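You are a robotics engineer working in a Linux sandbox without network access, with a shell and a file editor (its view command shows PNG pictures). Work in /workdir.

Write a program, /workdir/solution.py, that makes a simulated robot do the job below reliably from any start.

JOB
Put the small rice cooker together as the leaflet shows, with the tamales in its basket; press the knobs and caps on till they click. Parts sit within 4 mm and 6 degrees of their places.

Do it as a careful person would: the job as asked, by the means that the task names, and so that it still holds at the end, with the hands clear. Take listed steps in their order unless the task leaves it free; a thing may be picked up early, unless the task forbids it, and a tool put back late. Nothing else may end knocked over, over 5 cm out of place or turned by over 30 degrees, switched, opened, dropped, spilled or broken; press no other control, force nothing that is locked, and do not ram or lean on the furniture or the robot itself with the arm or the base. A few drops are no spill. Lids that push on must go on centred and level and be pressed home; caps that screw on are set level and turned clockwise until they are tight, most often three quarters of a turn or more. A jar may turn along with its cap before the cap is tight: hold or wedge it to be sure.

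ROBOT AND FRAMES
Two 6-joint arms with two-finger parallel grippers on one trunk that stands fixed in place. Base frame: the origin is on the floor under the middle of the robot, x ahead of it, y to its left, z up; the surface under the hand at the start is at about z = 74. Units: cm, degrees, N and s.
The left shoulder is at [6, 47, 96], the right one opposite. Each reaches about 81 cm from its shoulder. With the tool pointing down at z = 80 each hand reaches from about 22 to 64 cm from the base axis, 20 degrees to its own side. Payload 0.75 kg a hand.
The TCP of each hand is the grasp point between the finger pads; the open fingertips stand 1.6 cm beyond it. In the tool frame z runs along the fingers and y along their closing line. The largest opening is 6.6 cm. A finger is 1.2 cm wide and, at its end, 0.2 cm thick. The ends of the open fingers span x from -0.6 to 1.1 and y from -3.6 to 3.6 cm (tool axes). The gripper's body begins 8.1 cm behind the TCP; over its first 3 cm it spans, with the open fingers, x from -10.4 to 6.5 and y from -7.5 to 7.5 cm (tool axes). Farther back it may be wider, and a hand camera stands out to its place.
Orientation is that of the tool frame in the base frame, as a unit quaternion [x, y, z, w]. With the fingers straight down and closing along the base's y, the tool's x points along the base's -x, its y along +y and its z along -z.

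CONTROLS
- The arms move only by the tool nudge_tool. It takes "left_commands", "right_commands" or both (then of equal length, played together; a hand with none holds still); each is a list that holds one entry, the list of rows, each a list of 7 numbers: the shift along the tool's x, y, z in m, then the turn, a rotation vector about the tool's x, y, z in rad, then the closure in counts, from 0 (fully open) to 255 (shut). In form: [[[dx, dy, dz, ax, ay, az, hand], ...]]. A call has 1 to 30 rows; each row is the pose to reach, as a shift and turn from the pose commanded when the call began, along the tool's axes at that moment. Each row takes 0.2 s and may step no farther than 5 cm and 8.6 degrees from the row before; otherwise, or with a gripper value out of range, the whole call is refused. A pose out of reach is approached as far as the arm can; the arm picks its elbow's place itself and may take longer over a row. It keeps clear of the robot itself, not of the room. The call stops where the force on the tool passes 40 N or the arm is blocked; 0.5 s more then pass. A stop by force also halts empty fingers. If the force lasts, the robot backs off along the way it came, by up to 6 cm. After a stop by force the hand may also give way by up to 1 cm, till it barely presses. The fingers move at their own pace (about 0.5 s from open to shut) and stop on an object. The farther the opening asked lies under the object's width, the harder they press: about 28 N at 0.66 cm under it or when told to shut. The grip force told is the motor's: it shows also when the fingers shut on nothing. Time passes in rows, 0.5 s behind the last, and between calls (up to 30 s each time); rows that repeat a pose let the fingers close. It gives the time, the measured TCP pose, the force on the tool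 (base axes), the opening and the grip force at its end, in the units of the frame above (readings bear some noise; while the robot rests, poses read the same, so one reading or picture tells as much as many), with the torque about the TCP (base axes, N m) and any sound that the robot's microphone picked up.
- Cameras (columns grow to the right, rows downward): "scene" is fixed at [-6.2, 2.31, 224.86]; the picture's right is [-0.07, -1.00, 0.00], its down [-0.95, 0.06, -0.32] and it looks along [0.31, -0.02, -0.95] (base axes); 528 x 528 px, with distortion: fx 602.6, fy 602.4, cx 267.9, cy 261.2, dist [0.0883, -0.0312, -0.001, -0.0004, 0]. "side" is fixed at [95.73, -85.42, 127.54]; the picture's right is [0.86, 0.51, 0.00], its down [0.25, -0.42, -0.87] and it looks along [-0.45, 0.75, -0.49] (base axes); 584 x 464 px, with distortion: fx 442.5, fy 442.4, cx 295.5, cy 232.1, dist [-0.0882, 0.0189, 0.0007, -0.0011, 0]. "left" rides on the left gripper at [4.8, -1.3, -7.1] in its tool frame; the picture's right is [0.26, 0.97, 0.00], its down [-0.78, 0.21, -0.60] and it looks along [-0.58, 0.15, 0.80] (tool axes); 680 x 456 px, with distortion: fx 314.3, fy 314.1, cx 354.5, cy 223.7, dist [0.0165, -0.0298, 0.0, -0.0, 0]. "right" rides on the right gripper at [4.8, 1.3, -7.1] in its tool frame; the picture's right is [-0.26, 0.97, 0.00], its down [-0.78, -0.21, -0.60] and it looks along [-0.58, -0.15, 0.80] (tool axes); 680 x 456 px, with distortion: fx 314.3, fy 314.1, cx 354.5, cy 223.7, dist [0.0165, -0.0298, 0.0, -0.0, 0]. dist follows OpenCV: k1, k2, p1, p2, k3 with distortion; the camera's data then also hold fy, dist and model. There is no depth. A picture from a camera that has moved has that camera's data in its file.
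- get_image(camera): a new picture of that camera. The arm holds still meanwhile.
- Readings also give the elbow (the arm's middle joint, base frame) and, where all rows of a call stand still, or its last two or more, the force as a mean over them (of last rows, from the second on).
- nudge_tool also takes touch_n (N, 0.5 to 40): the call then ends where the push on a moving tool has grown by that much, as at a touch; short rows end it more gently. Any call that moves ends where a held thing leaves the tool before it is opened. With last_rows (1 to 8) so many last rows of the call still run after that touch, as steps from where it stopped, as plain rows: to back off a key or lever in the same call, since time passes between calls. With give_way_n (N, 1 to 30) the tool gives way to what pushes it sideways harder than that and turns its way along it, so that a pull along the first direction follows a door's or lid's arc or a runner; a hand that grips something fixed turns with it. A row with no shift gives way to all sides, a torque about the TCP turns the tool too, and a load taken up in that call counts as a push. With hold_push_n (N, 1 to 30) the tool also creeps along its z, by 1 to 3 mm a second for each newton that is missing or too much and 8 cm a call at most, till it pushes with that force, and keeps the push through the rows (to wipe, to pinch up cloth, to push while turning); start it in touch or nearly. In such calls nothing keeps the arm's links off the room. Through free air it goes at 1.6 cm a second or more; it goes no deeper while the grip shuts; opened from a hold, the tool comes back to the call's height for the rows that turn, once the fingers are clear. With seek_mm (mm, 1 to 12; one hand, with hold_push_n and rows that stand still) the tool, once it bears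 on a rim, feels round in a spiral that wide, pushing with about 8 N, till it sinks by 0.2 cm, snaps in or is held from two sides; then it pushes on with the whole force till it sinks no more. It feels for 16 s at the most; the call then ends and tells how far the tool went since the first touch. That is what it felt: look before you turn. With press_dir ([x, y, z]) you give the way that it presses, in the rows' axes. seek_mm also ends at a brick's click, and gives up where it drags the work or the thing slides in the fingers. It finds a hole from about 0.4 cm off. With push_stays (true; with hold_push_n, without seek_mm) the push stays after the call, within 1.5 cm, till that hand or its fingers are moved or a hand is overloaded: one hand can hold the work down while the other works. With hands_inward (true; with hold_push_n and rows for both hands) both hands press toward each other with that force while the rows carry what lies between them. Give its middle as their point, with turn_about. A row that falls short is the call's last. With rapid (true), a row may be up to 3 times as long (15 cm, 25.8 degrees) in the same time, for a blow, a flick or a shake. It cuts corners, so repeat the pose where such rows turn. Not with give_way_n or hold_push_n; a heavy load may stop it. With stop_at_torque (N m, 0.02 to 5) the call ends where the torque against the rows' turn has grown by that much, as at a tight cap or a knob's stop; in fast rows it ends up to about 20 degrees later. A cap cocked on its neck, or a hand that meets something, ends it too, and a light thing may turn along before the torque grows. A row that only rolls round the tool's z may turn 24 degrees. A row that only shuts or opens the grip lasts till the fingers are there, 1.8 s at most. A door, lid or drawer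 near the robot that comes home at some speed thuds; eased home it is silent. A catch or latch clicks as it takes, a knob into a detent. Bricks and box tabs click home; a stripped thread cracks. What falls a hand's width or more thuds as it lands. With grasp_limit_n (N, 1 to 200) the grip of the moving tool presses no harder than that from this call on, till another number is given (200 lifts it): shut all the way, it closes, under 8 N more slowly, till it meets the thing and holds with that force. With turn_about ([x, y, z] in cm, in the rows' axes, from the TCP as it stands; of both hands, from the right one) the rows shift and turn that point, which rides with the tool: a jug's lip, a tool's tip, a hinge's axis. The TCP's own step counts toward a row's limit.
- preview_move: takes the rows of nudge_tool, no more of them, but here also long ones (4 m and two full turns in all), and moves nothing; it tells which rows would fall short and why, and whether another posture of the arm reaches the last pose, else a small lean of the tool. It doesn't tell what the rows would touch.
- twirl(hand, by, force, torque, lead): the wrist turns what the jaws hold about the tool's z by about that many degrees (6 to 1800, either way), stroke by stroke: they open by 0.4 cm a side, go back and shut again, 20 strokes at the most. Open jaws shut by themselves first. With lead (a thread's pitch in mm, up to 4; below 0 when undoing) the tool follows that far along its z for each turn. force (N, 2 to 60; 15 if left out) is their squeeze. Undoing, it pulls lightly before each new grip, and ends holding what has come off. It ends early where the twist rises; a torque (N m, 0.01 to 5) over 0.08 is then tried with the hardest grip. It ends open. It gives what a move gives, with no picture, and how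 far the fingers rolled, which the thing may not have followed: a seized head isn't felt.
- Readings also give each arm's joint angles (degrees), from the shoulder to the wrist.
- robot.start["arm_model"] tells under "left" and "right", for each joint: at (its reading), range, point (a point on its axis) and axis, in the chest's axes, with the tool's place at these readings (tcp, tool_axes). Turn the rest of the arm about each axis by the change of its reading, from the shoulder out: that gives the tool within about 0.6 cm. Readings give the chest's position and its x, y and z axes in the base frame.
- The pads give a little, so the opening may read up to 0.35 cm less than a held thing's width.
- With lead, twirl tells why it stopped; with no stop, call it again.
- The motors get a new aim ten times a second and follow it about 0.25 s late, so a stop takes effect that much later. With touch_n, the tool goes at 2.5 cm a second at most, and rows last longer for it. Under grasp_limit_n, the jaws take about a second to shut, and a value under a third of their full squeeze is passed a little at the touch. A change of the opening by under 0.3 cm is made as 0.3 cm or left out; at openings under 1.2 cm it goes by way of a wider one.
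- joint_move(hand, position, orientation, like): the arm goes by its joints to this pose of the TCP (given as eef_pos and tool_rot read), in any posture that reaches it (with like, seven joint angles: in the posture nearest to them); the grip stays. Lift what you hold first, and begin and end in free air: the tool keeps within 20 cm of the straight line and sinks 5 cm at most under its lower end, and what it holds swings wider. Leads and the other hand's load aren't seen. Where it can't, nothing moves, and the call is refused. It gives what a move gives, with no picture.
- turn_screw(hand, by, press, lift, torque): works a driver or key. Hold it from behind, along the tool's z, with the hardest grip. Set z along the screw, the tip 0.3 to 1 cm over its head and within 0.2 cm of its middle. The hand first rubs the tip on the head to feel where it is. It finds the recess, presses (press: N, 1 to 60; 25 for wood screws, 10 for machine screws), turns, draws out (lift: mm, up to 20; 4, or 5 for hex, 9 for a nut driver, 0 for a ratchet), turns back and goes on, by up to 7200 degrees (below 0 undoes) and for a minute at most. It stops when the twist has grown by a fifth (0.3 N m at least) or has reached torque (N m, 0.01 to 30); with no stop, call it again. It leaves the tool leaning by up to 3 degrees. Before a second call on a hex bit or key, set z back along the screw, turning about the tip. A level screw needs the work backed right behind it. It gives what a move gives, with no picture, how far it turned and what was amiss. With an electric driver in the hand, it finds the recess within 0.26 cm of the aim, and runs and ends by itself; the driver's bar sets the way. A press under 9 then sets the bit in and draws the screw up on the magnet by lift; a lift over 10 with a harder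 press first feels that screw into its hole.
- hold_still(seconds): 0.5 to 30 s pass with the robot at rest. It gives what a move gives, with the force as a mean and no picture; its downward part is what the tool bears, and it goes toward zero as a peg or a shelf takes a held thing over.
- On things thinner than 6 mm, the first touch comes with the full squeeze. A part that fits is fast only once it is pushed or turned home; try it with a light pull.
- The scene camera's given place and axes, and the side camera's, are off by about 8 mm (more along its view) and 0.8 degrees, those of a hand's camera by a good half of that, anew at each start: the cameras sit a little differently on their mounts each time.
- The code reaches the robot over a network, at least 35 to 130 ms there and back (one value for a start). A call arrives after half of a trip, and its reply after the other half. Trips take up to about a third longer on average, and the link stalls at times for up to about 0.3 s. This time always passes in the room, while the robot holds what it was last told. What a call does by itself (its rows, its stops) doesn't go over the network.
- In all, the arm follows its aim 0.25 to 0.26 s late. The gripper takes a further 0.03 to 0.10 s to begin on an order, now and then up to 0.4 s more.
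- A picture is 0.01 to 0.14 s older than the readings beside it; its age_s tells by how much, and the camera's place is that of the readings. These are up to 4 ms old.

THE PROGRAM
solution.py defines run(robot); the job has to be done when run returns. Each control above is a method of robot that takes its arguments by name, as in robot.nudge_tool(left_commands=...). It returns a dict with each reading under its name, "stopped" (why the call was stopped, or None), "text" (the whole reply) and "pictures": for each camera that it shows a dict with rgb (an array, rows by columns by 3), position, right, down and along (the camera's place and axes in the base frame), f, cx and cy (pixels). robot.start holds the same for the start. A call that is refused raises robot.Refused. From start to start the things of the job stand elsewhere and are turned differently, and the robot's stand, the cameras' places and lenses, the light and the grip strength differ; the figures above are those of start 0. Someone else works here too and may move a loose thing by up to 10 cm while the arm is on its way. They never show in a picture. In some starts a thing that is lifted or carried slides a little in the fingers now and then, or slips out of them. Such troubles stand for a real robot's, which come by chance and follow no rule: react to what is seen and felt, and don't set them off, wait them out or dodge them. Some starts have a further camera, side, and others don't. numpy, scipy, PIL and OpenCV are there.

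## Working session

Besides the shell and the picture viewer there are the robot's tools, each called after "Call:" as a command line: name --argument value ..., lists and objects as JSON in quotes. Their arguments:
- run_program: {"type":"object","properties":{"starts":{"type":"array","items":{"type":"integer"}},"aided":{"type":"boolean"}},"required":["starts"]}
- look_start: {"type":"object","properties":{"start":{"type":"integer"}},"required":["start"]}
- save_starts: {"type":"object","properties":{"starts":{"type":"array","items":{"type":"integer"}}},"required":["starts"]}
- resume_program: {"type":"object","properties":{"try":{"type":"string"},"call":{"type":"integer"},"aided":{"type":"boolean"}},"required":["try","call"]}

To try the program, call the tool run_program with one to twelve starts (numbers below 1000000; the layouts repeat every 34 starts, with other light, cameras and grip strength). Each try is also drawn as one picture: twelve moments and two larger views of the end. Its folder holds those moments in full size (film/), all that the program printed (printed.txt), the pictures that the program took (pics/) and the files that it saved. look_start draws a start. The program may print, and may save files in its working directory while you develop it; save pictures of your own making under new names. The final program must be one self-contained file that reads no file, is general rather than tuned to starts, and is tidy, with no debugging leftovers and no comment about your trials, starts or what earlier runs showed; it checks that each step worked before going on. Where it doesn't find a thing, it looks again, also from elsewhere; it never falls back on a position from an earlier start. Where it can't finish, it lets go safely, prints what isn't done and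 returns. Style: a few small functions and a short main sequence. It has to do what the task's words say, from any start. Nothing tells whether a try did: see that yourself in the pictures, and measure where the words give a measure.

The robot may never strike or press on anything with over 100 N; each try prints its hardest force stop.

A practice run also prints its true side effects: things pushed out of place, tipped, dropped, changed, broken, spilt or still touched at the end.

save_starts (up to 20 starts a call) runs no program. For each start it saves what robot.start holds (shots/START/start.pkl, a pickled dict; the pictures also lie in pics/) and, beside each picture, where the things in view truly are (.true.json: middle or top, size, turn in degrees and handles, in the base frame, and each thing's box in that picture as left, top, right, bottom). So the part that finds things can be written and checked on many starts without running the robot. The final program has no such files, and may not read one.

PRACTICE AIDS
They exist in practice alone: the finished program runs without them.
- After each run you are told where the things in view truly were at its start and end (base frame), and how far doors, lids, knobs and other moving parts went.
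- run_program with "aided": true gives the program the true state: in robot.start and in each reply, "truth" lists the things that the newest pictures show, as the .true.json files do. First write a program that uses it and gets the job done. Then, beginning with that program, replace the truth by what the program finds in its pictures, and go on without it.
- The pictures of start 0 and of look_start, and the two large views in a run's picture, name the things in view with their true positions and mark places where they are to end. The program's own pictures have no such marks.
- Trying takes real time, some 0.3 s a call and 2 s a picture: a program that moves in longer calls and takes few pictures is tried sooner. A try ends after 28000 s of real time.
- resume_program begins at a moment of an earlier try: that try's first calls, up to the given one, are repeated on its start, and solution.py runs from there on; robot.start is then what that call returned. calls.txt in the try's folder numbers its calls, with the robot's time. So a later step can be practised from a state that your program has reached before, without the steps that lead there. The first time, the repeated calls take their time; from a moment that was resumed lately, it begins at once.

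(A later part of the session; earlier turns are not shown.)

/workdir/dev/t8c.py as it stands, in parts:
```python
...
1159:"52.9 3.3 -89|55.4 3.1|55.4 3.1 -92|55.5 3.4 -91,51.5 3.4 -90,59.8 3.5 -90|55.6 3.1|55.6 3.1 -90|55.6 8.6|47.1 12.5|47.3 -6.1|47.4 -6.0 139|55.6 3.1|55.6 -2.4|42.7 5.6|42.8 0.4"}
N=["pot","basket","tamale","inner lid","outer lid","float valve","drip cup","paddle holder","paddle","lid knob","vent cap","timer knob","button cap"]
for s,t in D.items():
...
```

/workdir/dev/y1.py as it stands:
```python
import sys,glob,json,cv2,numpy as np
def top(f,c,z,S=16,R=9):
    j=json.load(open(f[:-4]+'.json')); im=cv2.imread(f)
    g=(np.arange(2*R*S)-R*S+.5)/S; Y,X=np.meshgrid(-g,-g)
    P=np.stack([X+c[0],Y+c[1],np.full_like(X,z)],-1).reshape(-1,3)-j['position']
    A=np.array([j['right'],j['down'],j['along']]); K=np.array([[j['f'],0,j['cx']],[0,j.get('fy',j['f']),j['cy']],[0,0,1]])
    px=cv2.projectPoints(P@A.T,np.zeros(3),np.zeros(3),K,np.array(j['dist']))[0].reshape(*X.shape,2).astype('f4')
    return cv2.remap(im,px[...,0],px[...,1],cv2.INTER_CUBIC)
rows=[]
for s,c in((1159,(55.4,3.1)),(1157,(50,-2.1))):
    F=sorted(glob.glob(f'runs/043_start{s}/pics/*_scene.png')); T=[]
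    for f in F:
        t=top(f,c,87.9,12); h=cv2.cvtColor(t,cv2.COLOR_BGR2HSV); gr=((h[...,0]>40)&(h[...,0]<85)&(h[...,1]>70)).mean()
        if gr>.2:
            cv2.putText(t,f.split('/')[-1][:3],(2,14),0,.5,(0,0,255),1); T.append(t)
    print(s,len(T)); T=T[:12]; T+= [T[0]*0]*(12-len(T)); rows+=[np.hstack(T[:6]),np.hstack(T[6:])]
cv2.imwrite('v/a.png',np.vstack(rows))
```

Call:
run_program --starts '[1172,1173,1174,1175,1176,1177,1178,1179,1180,1181]'

```text
start 1172: the program ran to its end; ended at 847 s after 572 calls; force stops 0; side effects: none; picture: runs/047_start1172/film.png
truly, at the start (base frame, cm): small cooker body middle [53.9, 2.5, 79.7], turned -84.0 degrees; small inner pot middle [58.4, 26.5, 79.1], turned -91.0 degrees; steamer basket middle [67.5, -29.8, 76.9], turned 60.0 degrees; tamale middle [36.3, 22.6, 75.5], turned -86.0 degrees; tamale middle [41.2, 23.2, 75.5], turned -91.0 degrees; tamale middle [46.3, 23.1, 75.5], turned -91.0 degrees; inner lid middle [41.0, -37.1, 77.0], turned -164.0 degrees; outer lid middle [38.6, 44.6, 76.3], turned 6.0 degrees; float valve middle [65.9, 52.0, 75.3], turned -88.0 degrees; drip cup middle [34.5, 6.4, 76.4], turned -122.0 degrees; paddle holder middle [36.3, -6.8, 77.0], turned 68.0 degrees; rice paddle middle [74.5, -47.1, 82.5], turned 164.0 degrees; lid knob middle [58.8, 48.8, 75.5], turned 103.0 degrees; vent cap middle [66.1, -53.4, 74.8], turned -37.0 degrees; timer knob middle [33.5, -13.0, 74.9], turned -154.0 degrees; button cap middle [66.6, 38.9, 75.2], turned -166.0 degrees
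truly, at the end (base frame, cm): small cooker body middle [47.9, 3.7, 79.7], turned -57.0 degrees; small inner pot middle [50.3, 5.1, 82.7], turned -148.0 degrees; steamer basket middle [50.3, 5.1, 89.1], turned 123.0 degrees; tamale middle [50.2, 5.2, 89.0], turned -57.0 degrees; tamale middle [53.8, 7.3, 89.0], turned -57.0 degrees; tamale middle [46.7, 2.8, 89.0], turned -57.0 degrees; inner lid middle [50.3, 5.0, 93.5], turned -51.0 degrees; outer lid middle [50.3, 5.0, 93.1], turned -57.0 degrees; float valve middle [47.4, 9.6, 93.6], turned -135.0 degrees; drip cup middle [38.1, 8.2, 81.6], turned 180.0 degrees; paddle holder middle [48.2, -7.3, 80.9], turned 11.0 degrees; rice paddle middle [48.1, -7.4, 86.9], turned 171.0 degrees; lid knob middle [50.3, 5.0, 96.2], turned -24.0 degrees; vent cap middle [53.3, 0.4, 94.4], turned -44.0 degrees; timer knob middle [38.0, 0.2, 78.9], turned 149.0 degrees; button cap middle [40.9, -4.2, 78.8], turned -114.0 degrees
The rice cooker is put together.

start 1173: the program ran to its end; ended at 1025 s after 591 calls; force stops 0; side effects: none; picture: runs/047_start1173/film.png
truly, at the start (base frame, cm): small cooker body middle [50.4, 9.3, 79.7], turned 91.0 degrees; small inner pot middle [57.3, 31.5, 79.1], turned -89.0 degrees; steamer basket middle [55.2, -16.2, 76.9], turned -90.0 degrees; tamale middle [35.1, 27.7, 75.5], turned -89.0 degrees; tamale middle [40.2, 27.7, 75.5], turned -89.0 degrees; tamale middle [45.3, 27.8, 75.5], turned -89.0 degrees; inner lid middle [36.1, -36.5, 77.0], turned 179.0 degrees; outer lid middle [41.7, 44.7, 76.4], turned -89.0 degrees; float valve middle [59.4, 41.4, 75.7], turned -150.0 degrees; drip cup middle [29.9, -16.6, 76.6], turned 128.0 degrees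; paddle holder middle [31.6, 17.3, 77.0], turned 131.0 degrees; rice paddle middle [70.3, -38.3, 82.5], turned 146.0 degrees; lid knob middle [60.8, 55.1, 75.4], turned 133.0 degrees; vent cap middle [52.3, -47.5, 74.8], turned -27.0 degrees; timer knob middle [32.2, 9.9, 74.9], turned -119.0 degrees; button cap middle [54.9, 44.3, 75.2], turned -89.0 degrees
truly, at the end (base frame, cm): small cooker body middle [46.0, 6.8, 79.7], turned -15.0 degrees; small inner pot middle [46.9, 9.5, 82.7], turned -99.0 degrees; steamer basket middle [46.9, 9.3, 89.1], turned -14.0 degrees; tamale middle [46.7, 9.4, 89.0], turned -14.0 degrees; tamale middle [47.9, 13.4, 89.0], turned -14.0 degrees; tamale middle [45.7, 5.3, 89.0], turned -14.0 degrees; inner lid middle [46.8, 9.4, 93.5], turned -54.0 degrees; outer lid middle [46.8, 9.4, 93.1], turned -16.0 degrees; float valve middle [41.5, 10.9, 93.6], turned -167.0 degrees; drip cup middle [35.7, 3.7, 81.6], turned -15.0 degrees; paddle holder middle [53.6, -1.2, 80.9], turned 137.0 degrees; rice paddle middle [53.5, -1.2, 86.9], turned -147.0 degrees; lid knob middle [46.8, 9.4, 96.2], turned -61.0 degrees; vent cap middle [52.1, 7.9, 94.4], turned 128.0 degrees; timer knob middle [41.1, -2.4, 78.9], turned -104.0 degrees; button cap middle [46.1, -3.8, 78.8], turned 47.0 degrees
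The rice cooker is put together.

start 1174: the program ran to its end; ended at 794 s after 528 calls; force stops 0; side effects: none; picture: runs/047_start1174/film.png
truly, at the start (base frame, cm): small cooker body middle [47.4, 8.1, 79.7], turned -90.0 degrees; small inner pot middle [55.4, 32.0, 79.1], turned -90.0 degrees; steamer basket middle [56.9, -18.5, 76.9], turned -172.0 degrees; tamale middle [30.3, 22.2, 75.4], turned -122.0 degrees; tamale middle [32.2, 31.1, 75.5], turned 163.0 degrees; tamale middle [43.2, 30.2, 75.5], turned -91.0 degrees; inner lid middle [37.6, -29.7, 77.0], turned -90.0 degrees; outer lid middle [40.0, 45.4, 76.4], turned -90.0 degrees; float valve middle [66.4, 47.7, 75.3], turned -164.0 degrees; drip cup middle [33.7, -11.7, 76.8], turned 60.0 degrees; paddle holder middle [41.2, -8.8, 77.4], turned 77.0 degrees; rice paddle middle [71.9, -40.3, 82.5], turned 51.0 degrees; lid knob middle [59.6, 55.5, 75.4], turned 128.0 degrees; vent cap middle [76.3, -33.1, 74.8], turned 117.0 degrees; timer knob middle [31.3, 14.0, 74.9], turned -160.0 degrees; button cap middle [28.0, 42.0, 74.8], turned 1.0 degrees
truly, at the end (base frame, cm): small cooker body middle [47.4, 8.1, 79.7], turned -90.0 degrees; small inner pot middle [50.2, 8.0, 82.7], turned 179.0 degrees; steamer basket middle [50.1, 8.0, 89.1], turned -90.0 degrees; tamale middle [54.2, 7.9, 89.0], turned -90.0 degrees; tamale middle [50.1, 8.1, 89.0], turned -90.0 degrees; tamale middle [45.8, 8.0, 89.0], turned -90.0 degrees; inner lid middle [50.0, 8.0, 93.5], turned -160.0 degrees; outer lid middle [50.0, 7.9, 93.1], turned -90.0 degrees; float valve middle [49.9, 13.4, 93.6], turned 167.0 degrees; drip cup middle [41.7, 17.2, 81.6], turned 40.0 degrees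; paddle holder middle [41.6, -1.4, 80.9], turned -13.0 degrees; rice paddle middle [41.7, -1.5, 86.9], turned 138.0 degrees; lid knob middle [50.0, 8.0, 96.2], turned 39.0 degrees; vent cap middle [50.0, 2.4, 94.4], turned 151.0 degrees; timer knob middle [37.2, 10.6, 78.9], turned 112.0 degrees; button cap middle [37.2, 5.4, 78.8], turned 111.0 degrees
The rice cooker is put together.

start 1175: the program ran to its end; ended at 757 s after 497 calls; force stops 0; side effects: none; picture: runs/047_start1175/film.png
truly, at the start (base frame, cm): small cooker body middle [47.7, -0.7, 79.7], turned -88.0 degrees; small inner pot middle [54.8, 23.6, 79.1], turned -87.0 degrees; steamer basket middle [62.7, -24.8, 76.9], turned 169.0 degrees; tamale middle [29.7, 19.2, 75.4], turned 95.0 degrees; tamale middle [37.8, 19.3, 75.5], turned -87.0 degrees; tamale middle [42.9, 19.5, 75.5], turned -87.0 degrees; inner lid middle [39.2, -42.4, 77.0], turned 86.0 degrees; outer lid middle [38.8, 36.2, 76.4], turned -87.0 degrees; float valve middle [60.1, 44.9, 75.7], turned -56.0 degrees; drip cup middle [34.3, -23.4, 76.8], turned 2.0 degrees; paddle holder middle [30.5, -3.6, 77.0], turned -12.0 degrees; rice paddle middle [55.5, -44.1, 82.9], turned 41.0 degrees; lid knob middle [51.8, 35.6, 75.5], turned 152.0 degrees; vent cap middle [53.7, -53.8, 74.8], turned -57.0 degrees; timer knob middle [31.0, -12.4, 74.9], turned 30.0 degrees; button cap middle [65.1, 41.9, 74.8], turned -160.0 degrees
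truly, at the end (base frame, cm): small cooker body middle [47.7, -0.7, 79.7], turned -88.0 degrees; small inner pot middle [50.4, -0.6, 82.7], turned -175.0 degrees; steamer basket middle [50.4, -0.7, 89.1], turned -89.0 degrees; tamale middle [54.6, -0.7, 89.0], turned 92.0 degrees; tamale middle [46.2, -0.8, 89.0], turned -88.0 degrees; tamale middle [50.3, -0.7, 89.0], turned -88.0 degrees; inner lid middle [50.4, -0.8, 93.5], turned 68.0 degrees; outer lid middle [50.4, -0.8, 93.1], turned -88.0 degrees; float valve middle [50.2, 4.7, 93.6], turned -53.0 degrees; drip cup middle [41.7, 8.1, 81.6], turned -116.0 degrees; paddle holder middle [42.4, -10.4, 80.9], turned -99.0 degrees; rice paddle middle [42.5, -10.4, 86.9], turned -40.0 degrees; lid knob middle [50.4, -0.8, 96.2], turned 64.0 degrees; vent cap middle [50.6, -6.3, 94.4], turned -135.0 degrees; timer knob middle [37.4, 1.3, 78.9], turned -57.0 degrees; button cap middle [37.6, -3.9, 78.8], turned 122.0 degrees
The rice cooker is put together.

start 1176: the program ran to its end; ended at 1022 s after 673 calls; force stops 0; side effects: none; picture: runs/047_start1176/film.png
truly, at the start (base frame, cm): small cooker body middle [46.4, -1.6, 79.7], turned -94.0 degrees; small inner pot middle [55.4, 22.0, 79.1], turned -90.0 degrees; steamer basket middle [61.3, -29.9, 76.9], turned 179.0 degrees; tamale middle [31.6, 16.5, 75.5], turned 132.0 degrees; tamale middle [38.2, 18.5, 75.5], turned -90.0 degrees; tamale middle [43.3, 18.5, 75.5], turned -90.0 degrees; inner lid middle [41.7, -48.8, 77.0], turned -98.0 degrees; outer lid middle [36.4, 43.3, 76.3], turned 30.0 degrees; float valve middle [37.3, 24.8, 75.7], turned -18.0 degrees; drip cup middle [32.7, -24.5, 76.8], turned -54.0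 degrees; paddle holder middle [40.4, -28.2, 77.4], turned 6.0 degrees; rice paddle middle [66.2, -54.1, 82.5], turned 139.0 degrees; lid knob middle [60.9, 49.6, 75.1], turned -44.0 degrees; vent cap middle [56.1, -43.8, 75.2], turned 92.0 degrees; timer knob middle [28.0, -35.1, 74.9], turned 109.0 degrees; button cap middle [63.8, 10.0, 74.8], turned 106.0 degrees
truly, at the end (base frame, cm): small cooker body middle [46.1, -1.5, 79.7], turned -97.0 degrees; small inner pot middle [48.7, -1.9, 82.7], turned 169.0 degrees; steamer basket middle [48.7, -2.0, 89.1], turned -97.0 degrees; tamale middle [48.7, -2.0, 88.9], turned 83.0 degrees; tamale middle [44.5, -1.7, 88.9], turned -97.0 degrees; inner lid middle [48.6, -2.0, 93.5], turned -135.0 degrees; outer lid middle [48.6, -2.0, 93.1], turned -98.0 degrees; float valve middle [49.4, 3.5, 93.5], turned -115.0 degrees; drip cup middle [41.5, 8.2, 81.6], turned 3.0 degrees; paddle holder middle [39.2, -10.2, 80.9], turned 131.0 degrees; rice paddle middle [39.3, -10.1, 86.9], turned -48.0 degrees; lid knob middle [48.6, -2.0, 96.2], turned -141.0 degrees; vent cap middle [47.8, -7.4, 94.4], turned 84.0 degrees; timer knob middle [36.2, 2.1, 78.9], turned 12.0 degrees; button cap middle [35.6, -3.0, 78.8], turned 127.0 degrees; pot mat middle [47.4, 29.0, 74.7], turned -90.0 degrees
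The rice cooker is put together.

start 1177: the program ran to its end; ended at 1224 s after 783 calls; force stops 0; side effects: none; picture: runs/047_start1177/film.png
truly, at the start (base frame, cm): small cooker body middle [47.0, -0.8, 79.7], turned -91.0 degrees; small inner pot middle [55.9, 22.2, 79.1], turned -91.0 degrees; steamer basket middle [56.0, -28.0, 76.9], turned -91.0 degrees; tamale middle [33.5, 19.3, 75.5], turned -91.0 degrees; tamale middle [38.6, 19.2, 75.5], turned -91.0 degrees; tamale middle [43.7, 19.0, 75.5], turned -91.0 degrees; inner lid middle [40.2, -41.3, 77.0], turned -91.0 degrees; outer lid middle [37.6, 45.4, 76.3], turned -141.0 degrees; float valve middle [54.5, 48.0, 75.3], turned -13.0 degrees; drip cup middle [30.9, -26.5, 76.7], turned 127.0 degrees; paddle holder middle [53.1, -43.0, 77.4], turned 112.0 degrees; rice paddle middle [41.6, -27.8, 82.9], turned 29.0 degrees; lid knob middle [56.9, 54.3, 75.1], turned -75.0 degrees; vent cap middle [64.8, -49.8, 75.1], turned 83.0 degrees; timer knob middle [30.1, 1.9, 74.9], turned -162.0 degrees; button cap middle [41.1, 28.0, 75.2], turned -10.0 degrees
truly, at the end (base frame, cm): small cooker body middle [46.2, -8.9, 79.7], turned -92.0 degrees; small inner pot middle [48.7, -9.2, 82.7], turned 177.0 degrees; steamer basket middle [48.8, -9.2, 89.1], turned -91.0 degrees; tamale middle [53.2, -9.3, 89.0], turned -92.0 degrees; tamale middle [44.7, -9.0, 89.0], turned 88.0 degrees; tamale middle [48.8, -9.1, 89.0], turned -92.0 degrees; inner lid middle [48.8, -9.3, 93.5], turned 178.0 degrees; outer lid middle [48.9, -9.3, 93.1], turned -92.0 degrees; float valve middle [49.1, -3.9, 93.6], turned -164.0 degrees; drip cup middle [40.9, 0.6, 81.6], turned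 -2.0 degrees; paddle holder middle [40.1, -18.1, 80.9], turned 20.0 degrees; rice paddle middle [40.2, -18.1, 86.9], turned -44.0 degrees; lid knob middle [48.8, -9.3, 96.2], turned 133.0 degrees; vent cap middle [48.6, -14.8, 94.4], turned 30.0 degrees; timer knob middle [36.1, -6.0, 78.9], turned 106.0 degrees; button cap middle [35.9, -11.2, 78.8], turned -101.0 degrees
The rice cooker is put together.

start 1178: the program ran to its end; ended at 816 s after 529 calls; force stops 0; side effects: none; picture: runs/047_start1178/film.png
truly, at the start (base frame, cm): small cooker body middle [53.6, -0.9, 79.7], turned -85.0 degrees; small inner pot middle [59.5, 23.8, 79.1], turned -87.0 degrees; steamer basket middle [67.6, -26.7, 76.9], turned -74.0 degrees; tamale middle [35.2, 9.6, 75.1], turned 88.0 degrees; tamale middle [42.5, 19.5, 75.5], turned -87.0 degrees; tamale middle [47.6, 19.7, 75.5], turned -87.0 degrees; inner lid middle [42.7, -49.0, 77.0], turned -139.0 degrees; outer lid middle [43.5, 36.5, 76.4], turned -87.0 degrees; float valve middle [55.8, 45.7, 75.7], turned -59.0 degrees; drip cup middle [34.7, -20.3, 76.6], turned -141.0 degrees; paddle holder middle [42.1, -18.9, 77.4], turned 75.0 degrees; rice paddle middle [53.3, -23.9, 82.9], turned -75.0 degrees; lid knob middle [64.2, 50.5, 75.1], turned -101.0 degrees; vent cap middle [58.8, -51.2, 74.8], turned 160.0 degrees; timer knob middle [36.4, -11.8, 74.9], turned -58.0 degrees; button cap middle [59.0, 41.1, 75.2], turned 56.0 degrees
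truly, at the end (base frame, cm): small cooker body middle [46.7, 2.0, 79.7], turned -58.0 degrees; small inner pot middle [49.2, 3.3, 82.7], turned -142.0 degrees; steamer basket middle [49.1, 3.2, 89.1], turned -58.0 degrees; tamale middle [49.1, 3.1, 89.0], turned 122.0 degrees; tamale middle [45.6, 1.0, 89.0], turned -58.0 degrees; tamale middle [52.7, 5.4, 89.0], turned -58.0 degrees; inner lid middle [49.0, 3.2, 93.5], turned -36.0 degrees; outer lid middle [49.0, 3.2, 93.1], turned -59.0 degrees; float valve middle [46.2, 7.9, 93.6], turned -109.0 degrees; drip cup middle [37.1, 6.8, 81.6], turned -120.0 degrees; paddle holder middle [46.8, -9.0, 80.9], turned 17.0 degrees; rice paddle middle [46.7, -9.0, 86.9], turned -10.0 degrees; lid knob middle [49.0, 3.2, 96.2], turned -160.0 degrees; vent cap middle [51.8, -1.5, 94.4], turned 113.0 degrees; timer knob middle [36.8, -1.3, 78.9], turned -116.0 degrees; button cap middle [39.5, -5.7, 78.8], turned 79.0 degrees
The rice cooker is put together.

start 1179: the program ran to its end; ended at 823 s after 542 calls; force stops 0; side effects: none; picture: runs/047_start1179/film.png
truly, at the start (base frame, cm): small cooker body middle [47.5, -1.4, 79.7], turned -88.0 degrees; small inner pot middle [54.9, 22.5, 79.1], turned -89.0 degrees; steamer basket middle [72.0, -27.4, 76.7], turned 1.0 degrees; tamale middle [28.8, 6.4, 75.1], turned -86.0 degrees; tamale middle [37.8, 18.7, 75.5], turned -89.0 degrees; tamale middle [42.9, 18.8, 75.5], turned -89.0 degrees; inner lid middle [41.0, -40.0, 77.0], turned -95.0 degrees; outer lid middle [39.2, 35.6, 76.4], turned -89.0 degrees; float valve middle [60.8, 52.3, 75.3], turned -149.0 degrees; drip cup middle [44.6, -18.2, 76.8], turned 12.0 degrees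; paddle holder middle [54.4, -45.2, 77.4], turned -59.0 degrees; rice paddle middle [57.1, -35.9, 82.9], turned -179.0 degrees; lid knob middle [60.8, 36.3, 75.5], turned -120.0 degrees; vent cap middle [63.8, -49.8, 75.2], turned 25.0 degrees; timer knob middle [28.1, -28.4, 74.9], turned -71.0 degrees; button cap middle [54.9, 42.0, 75.2], turned -46.0 degrees
truly, at the end (base frame, cm): small cooker body middle [47.5, -1.4, 79.7], turned -88.0 degrees; small inner pot middle [50.3, -1.4, 82.7], turned -167.0 degrees; steamer basket middle [50.2, -1.5, 89.1], turned 91.0 degrees; tamale middle [54.3, -1.3, 89.0], turned -88.0 degrees; tamale middle [50.2, -1.5, 89.0], turned -88.0 degrees; tamale middle [46.0, -1.6, 89.0], turned -89.0 degrees; inner lid middle [50.1, -1.5, 93.5], turned -133.0 degrees; outer lid middle [50.1, -1.5, 93.1], turned -89.0 degrees; float valve middle [49.9, 3.9, 93.6], turned 98.0 degrees; drip cup middle [41.4, 7.5, 81.6], turned -97.0 degrees; paddle holder middle [42.0, -11.1, 80.9], turned -148.0 degrees; rice paddle middle [41.9, -11.0, 86.9], turned -41.0 degrees; lid knob middle [50.1, -1.5, 96.2], turned 151.0 degrees; vent cap middle [50.2, -7.0, 94.4], turned 76.0 degrees; timer knob middle [37.2, 0.7, 78.9], turned -161.0 degrees; button cap middle [37.3, -4.5, 78.8], turned -135.0 degrees
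The rice cooker is put together.

start 1180: the program ran to its end; ended at 911 s after 583 calls; force stops 0; side effects: none; picture: runs/047_start1180/film.png
truly, at the start (base frame, cm): small cooker body middle [53.0, 4.9, 79.7], turned -89.0 degrees; small inner pot middle [60.4, 27.0, 79.1], turned -90.0 degrees; steamer basket middle [71.8, -19.9, 76.9], turned -111.0 degrees; tamale middle [35.4, 17.9, 75.4], turned 61.0 degrees; tamale middle [43.2, 23.5, 75.5], turned -90.0 degrees; tamale middle [48.3, 23.5, 75.5], turned -90.0 degrees; inner lid middle [52.7, -45.3, 76.9], turned -95.0 degrees; outer lid middle [45.0, 40.4, 76.4], turned -90.0 degrees; float valve middle [64.9, 52.1, 75.3], turned -100.0 degrees; drip cup middle [35.4, -7.4, 76.4], turned 94.0 degrees; paddle holder middle [34.8, 5.4, 77.0], turned 64.0 degrees; rice paddle middle [45.9, -16.9, 82.9], turned 143.0 degrees; lid knob middle [61.0, 46.7, 75.5], turned 93.0 degrees; vent cap middle [44.3, -31.9, 75.2], turned -142.0 degrees; timer knob middle [55.5, -14.7, 75.3], turned 86.0 degrees; button cap middle [45.9, 56.3, 74.8], turned 46.0 degrees
truly, at the end (base frame, cm): small cooker body middle [53.0, 4.9, 79.7], turned -89.0 degrees; small inner pot middle [55.5, 4.9, 82.7], turned -178.0 degrees; steamer basket middle [55.5, 4.8, 89.1], turned -89.0 degrees; tamale middle [59.7, 4.9, 89.0], turned 93.0 degrees; tamale middle [55.5, 4.8, 89.0], turned -89.0 degrees; tamale middle [51.3, 4.6, 89.0], turned -87.0 degrees; inner lid middle [55.6, 4.8, 93.5], turned -121.0 degrees; outer lid middle [55.6, 4.8, 93.1], turned -90.0 degrees; float valve middle [55.6, 10.2, 93.6], turned 169.0 degrees; drip cup middle [47.0, 14.0, 81.6], turned 55.0 degrees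; paddle holder middle [47.5, -4.7, 80.9], turned -25.0 degrees; rice paddle middle [47.5, -4.8, 86.9], turned 139.0 degrees; lid knob middle [55.6, 4.8, 96.2], turned 4.0 degrees; vent cap middle [55.7, -0.7, 94.4], turned 172.0 degrees; timer knob middle [42.7, 7.1, 78.9], turned 17.0 degrees; button cap middle [42.8, 1.9, 78.8], turned -43.0 degrees
The rice cooker is put together.

start 1181: the program ran to its end; ended at 1073 s after 670 calls; force stops 0; side effects: none; picture: runs/047_start1181/film.png
truly, at the start (base frame, cm): small cooker body middle [47.8, -3.1, 79.7], turned -90.0 degrees; small inner pot middle [54.7, 23.4, 79.1], turned -91.0 degrees; steamer basket middle [55.4, -28.3, 76.9], turned -87.0 degrees; tamale middle [54.1, 35.4, 75.5], turned -12.0 degrees; tamale middle [37.5, 20.1, 75.5], turned -91.0 degrees; tamale middle [42.6, 20.0, 75.5], turned -91.0 degrees; inner lid middle [36.8, -45.8, 77.0], turned 8.0 degrees; outer lid middle [39.4, 37.0, 76.4], turned -91.0 degrees; float valve middle [55.4, 39.0, 75.2], turned -111.0 degrees; drip cup middle [32.8, -25.8, 76.8], turned -63.0 degrees; paddle holder middle [40.1, -28.9, 77.4], turned -73.0 degrees; rice paddle middle [69.1, -13.3, 82.5], turned 17.0 degrees; lid knob middle [59.4, 41.9, 75.5], turned -91.0 degrees; vent cap middle [63.8, -51.1, 75.1], turned -44.0 degrees; timer knob middle [30.8, -10.4, 74.9], turned 125.0 degrees; button cap middle [68.0, 48.3, 74.8], turned 174.0 degrees
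truly, at the end (base frame, cm): small cooker body middle [47.8, -3.1, 79.7], turned -90.0 degrees; small inner pot middle [50.6, -3.3, 82.7], turned 179.0 degrees; steamer basket middle [50.5, -3.2, 89.1], turned -91.0 degrees; tamale middle [54.7, -3.2, 89.0], turned -89.0 degrees; tamale middle [50.5, -3.2, 89.0], turned -90.0 degrees; tamale middle [46.2, -3.1, 89.0], turned -89.0 degrees; inner lid middle [50.4, -3.2, 93.5], turned 88.0 degrees; outer lid middle [50.4, -3.1, 93.1], turned -91.0 degrees; float valve middle [50.5, 2.4, 93.6], turned -57.0 degrees; drip cup middle [42.0, 6.1, 81.6], turned -22.0 degrees; paddle holder middle [42.1, -12.5, 80.9], turned -163.0 degrees; rice paddle middle [42.0, -12.5, 86.9], turned -41.0 degrees; lid knob middle [50.4, -3.2, 96.2], turned -179.0 degrees; vent cap middle [50.3, -8.6, 94.4], turned -55.0 degrees; timer knob middle [37.6, -0.6, 78.9], turned 34.0 degrees; button cap middle [37.6, -5.8, 78.8], turned 125.0 degrees
The rice cooker is put together.
```

```bash
cd /workdir; python - <<'E'
t=open('dev/t8c.py').read(); i=t.index('D={'); j=t.index('N=["pot"')
D='''D={
1172:"47.9 3.7 -57|50.3 5.1|50.3 5.1 123|50.2 5.2 -57,53.8 7.3 -57,46.7 2.8 -57|50.3 5.0|50.3 5.0 -57|47.4 9.6|38.1 8.2|48.2 -7.3|48.1 -7.4 171|50.3 5.0|53.3 0.4|38.0 0.2|40.9 -4.2",
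1173:"46.0 6.8 -15|46.9 9.5|46.9 9.3 -14|46.7 9.4 -14,47.9 13.4 -14,45.7 5.3 -14|46.8 9.4|46.8 9.4 -16|41.5 10.9|35.7 3.7|53.6 -1.2|53.5 -1.2 -147|46.8 9.4|52.1 7.9|41.1 -2.4|46.1 -3.8",
1174:"47.4 8.1 -90|50.2 8.0|50.1 8.0 -90|54.2 7.9 -90,50.1 8.1 -90,45.8 8.0 -90|50.0 8.0|50.0 7.9 -90|49.9 13.4|41.7 17.2|41.6 -1.4|41.7 -1.5 138|50.0 8.0|50.0 2.4|37.2 10.6|37.2 5.4",
1175:"47.7 -0.7 -88|50.4 -0.6|50.4 -0.7 -89|54.6 -0.7 92,46.2 -0.8 -88,50.3 -0.7 -88|50.4 -0.8|50.4 -0.8 -88|50.2 4.7|41.7 8.1|42.4 -10.4|42.5 -10.4 -40|50.4 -0.8|50.6 -6.3|37.4 1.3|37.6 -3.9",
1176:"46.1 -1.5 -97|48.7 -1.9|48.7 -2.0 -97|48.7 -2.0 83,44.5 -1.7 -97|48.6 -2.0|48.6 -2.0 -98|49.4 3.5|41.5 8.2|39.2 -10.2|39.3 -10.1 -48|48.6 -2.0|47.8 -7.4|36.2 2.1|35.6 -3.0",
1177:"46.2 -8.9 -92|48.7 -9.2|48.8 -9.2 -91|53.2 -9.3 -92,44.7 -9.0 88,48.8 -9.1 -92|48.8 -9.3|48.9 -9.3 -92|49.1 -3.9|40.9 0.6|40.1 -18.1|40.2 -18.1 -44|48.8 -9.3|48.6 -14.8|36.1 -6.0|35.9 -11.2",
1178:"46.7 2.0 -58|49.2 3.3|49.1 3.2 -58|49.1 3.1 122,45.6 1.0 -58,52.7 5.4 -58|49.0 3.2|49.0 3.2 -59|46.2 7.9|37.1 6.8|46.8 -9.0|46.7 -9.0 -10|49.0 3.2|51.8 -1.5|36.8 -1.3|39.5 -5.7",
1179:"47.5 -1.4 -88|50.3 -1.4|50.2 -1.5 91|54.3 -1.3 -88,50.2 -1.5 -88,46.0 -1.6 -89|50.1 -1.5|50.1 -1.5 -89|49.9 3.9|41.4 7.5|42.0 -11.1|41.9 -11.0 -41|50.1 -1.5|50.2 -7.0|37.2 0.7|37.3 -4.5",
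1180:"53.0 4.9 -89|55.5 4.9|55.5 4.8 -89|59.7 4.9 93,55.5 4.8 -89,51.3 4.6 -87|55.6 4.8|55.6 4.8 -90|55.6 10.2|47.0 14.0|47.5 -4.7|47.5 -4.8 139|55.6 4.8|55.7 -0.7|42.7 7.1|42.8 1.9",
1181:"47.8 -3.1 -90|50.6 -3.3|50.5 -3.2 -91|54.7 -3.2 -89,50.5 -3.2 -90,46.2 -3.1 -89|50.4 -3.2|50.4 -3.1 -91|50.5 2.4|42.0 6.1|42.1 -12.5|42.0 -12.5 -41|50.4 -3.2|50.3 -8.6|37.6 -0.6|37.6 -5.8"}
'''
open('dev/t8e.py','w').write(t[:i]+D+t[j:])
t=open('/workdir/dev/y1.py').read(); i=t.index('rows=[]')
open('/workdir/dev/y3.py','w').write(t[:i]+'''
rows=[]
for s,c in((1176,(48.7,-2.0)),(1177,(48.8,-9.2)),(1181,(50.5,-3.2))):
    F=sorted(glob.glob(f'runs/047_start{s}/pics/*_scene.png')); T=[]
    for f in F:
        t=top(f,c,87.9,20); h=cv2.cvtColor(t,cv2.COLOR_BGR2HSV); gr=((h[...,0]>40)&(h[...,0]<85)&(h[...,1]>70)).mean()
        if gr>.15:
            cv2.putText(t,str(s)+' '+f.split('/')[-1][:3],(2,14),0,.5,(0,0,255),1); T.append(t)
    rows+=T[-1:]
cv2.imwrite('v/a.png',np.hstack(rows))
''')
E
python dev/t8e.py; python dev/y3.py; cmp solution.py solution_047.py && cmp solution.py runs/047_start1181/solution.py && echo same; grep -n -i "start [0-9]\|trial\|run 0\|DBG\|open(\|pickle\|truth" solution.py | head
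```

```text
1172 worst 2.0 mm (paddle), 0.1 deg (basket)
     tamales vs basket mm [1.4, 1.2, 0.5]
1173 worst 1.8 mm (paddle), 1.1 deg (outer lid)
     tamales vs basket mm [2.2, 0.3, 2.1]
1174 worst 2.2 mm (float valve), 0.3 deg (paddle)
     tamales vs basket mm [1.7, 1.0, 0.6]
1175 worst 1.6 mm (tamale), 1.5 deg (basket)
     tamales vs basket mm [0.8, 0.5, 1.0]
1176 worst 3.1 mm (vent cap), 1.2 deg (outer lid)
     tamales vs basket mm [0.0, 2.2]
1177 worst 2.3 mm (float valve), 1.5 deg (basket)
     tamales vs basket mm [1.6, 1.9, 1.0]
1178 worst 2.0 mm (vent cap), 0.7 deg (outer lid)
     tamales vs basket mm [1.0, 1.1, 0.5]
1179 worst 2.4 mm (paddle), 1.0 deg (basket)
     tamales vs basket mm [1.9, 0.0, 0.5]
1180 worst 2.4 mm (tamale), 1.6 deg (tamale)
     tamales vs basket mm [0.5, 0.0, 1.3]
1181 worst 2.5 mm (vent cap), 1.2 deg (paddle)
     tamales vs basket mm [0.8, 0.0, 0.7]
same
551:        trials = 1.2 * self.random.normal(size=(6000, ways.shape[1]))
554:            cells = (np.rint(batch @ ways.T).astype(int).clip(-reach - 1, reach + 1) for batch in np.split(trials, 40))
556:            score = 400 * score / (weight.sum() + 10) - 0.5 * np.sum(trials ** 2, 1)
557:            best = trials[np.argsort(-score)[:200]]
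559:            trials = np.vstack([best, *(best + jitter)])
892:    """A thing put on trial at some place, with the views that show that place best."""
987:    trials = [(stance, coloured_places(name, stance, views, masks, area, level), 0.52) for stance in stances(name)]
989:        trials = [(trials[0][0], all_places(area, 7, trials[0][0].yaws), 0.52)]
991:        trials.append((trials[0][0], all_places(area, 4, [0]), SURE))
992:    for stance, places, enough in trials:
```

View /workdir/v/a.png

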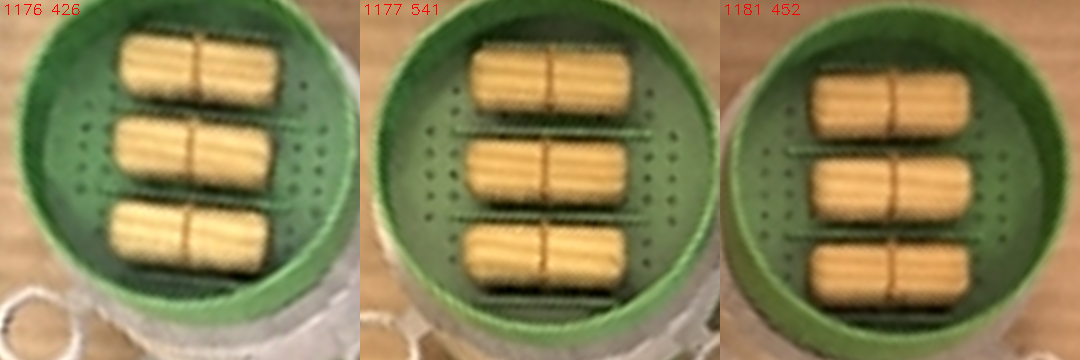

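View /workdir/runs/047_start1176/film.png

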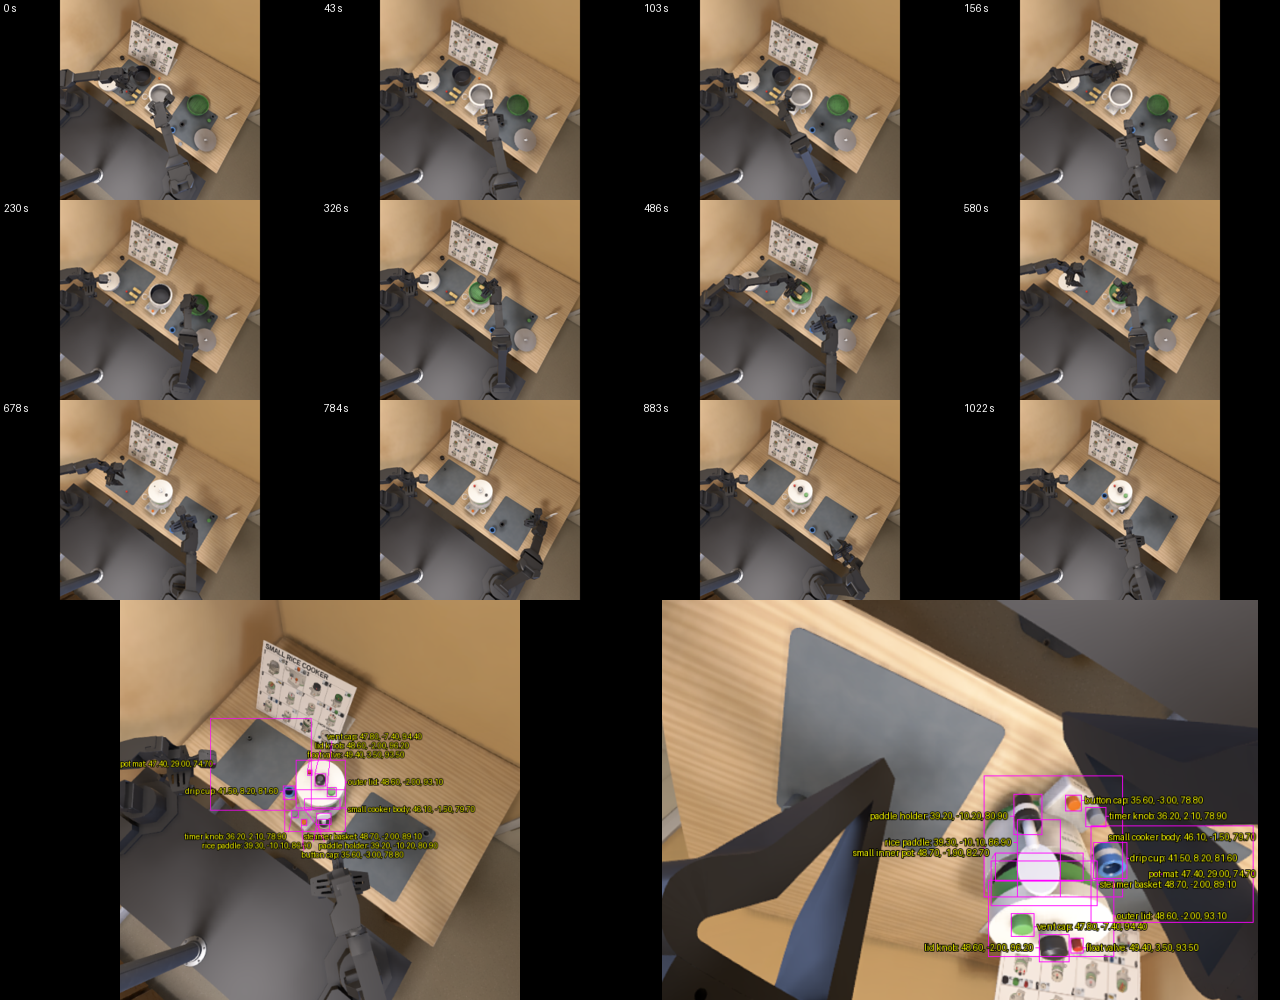

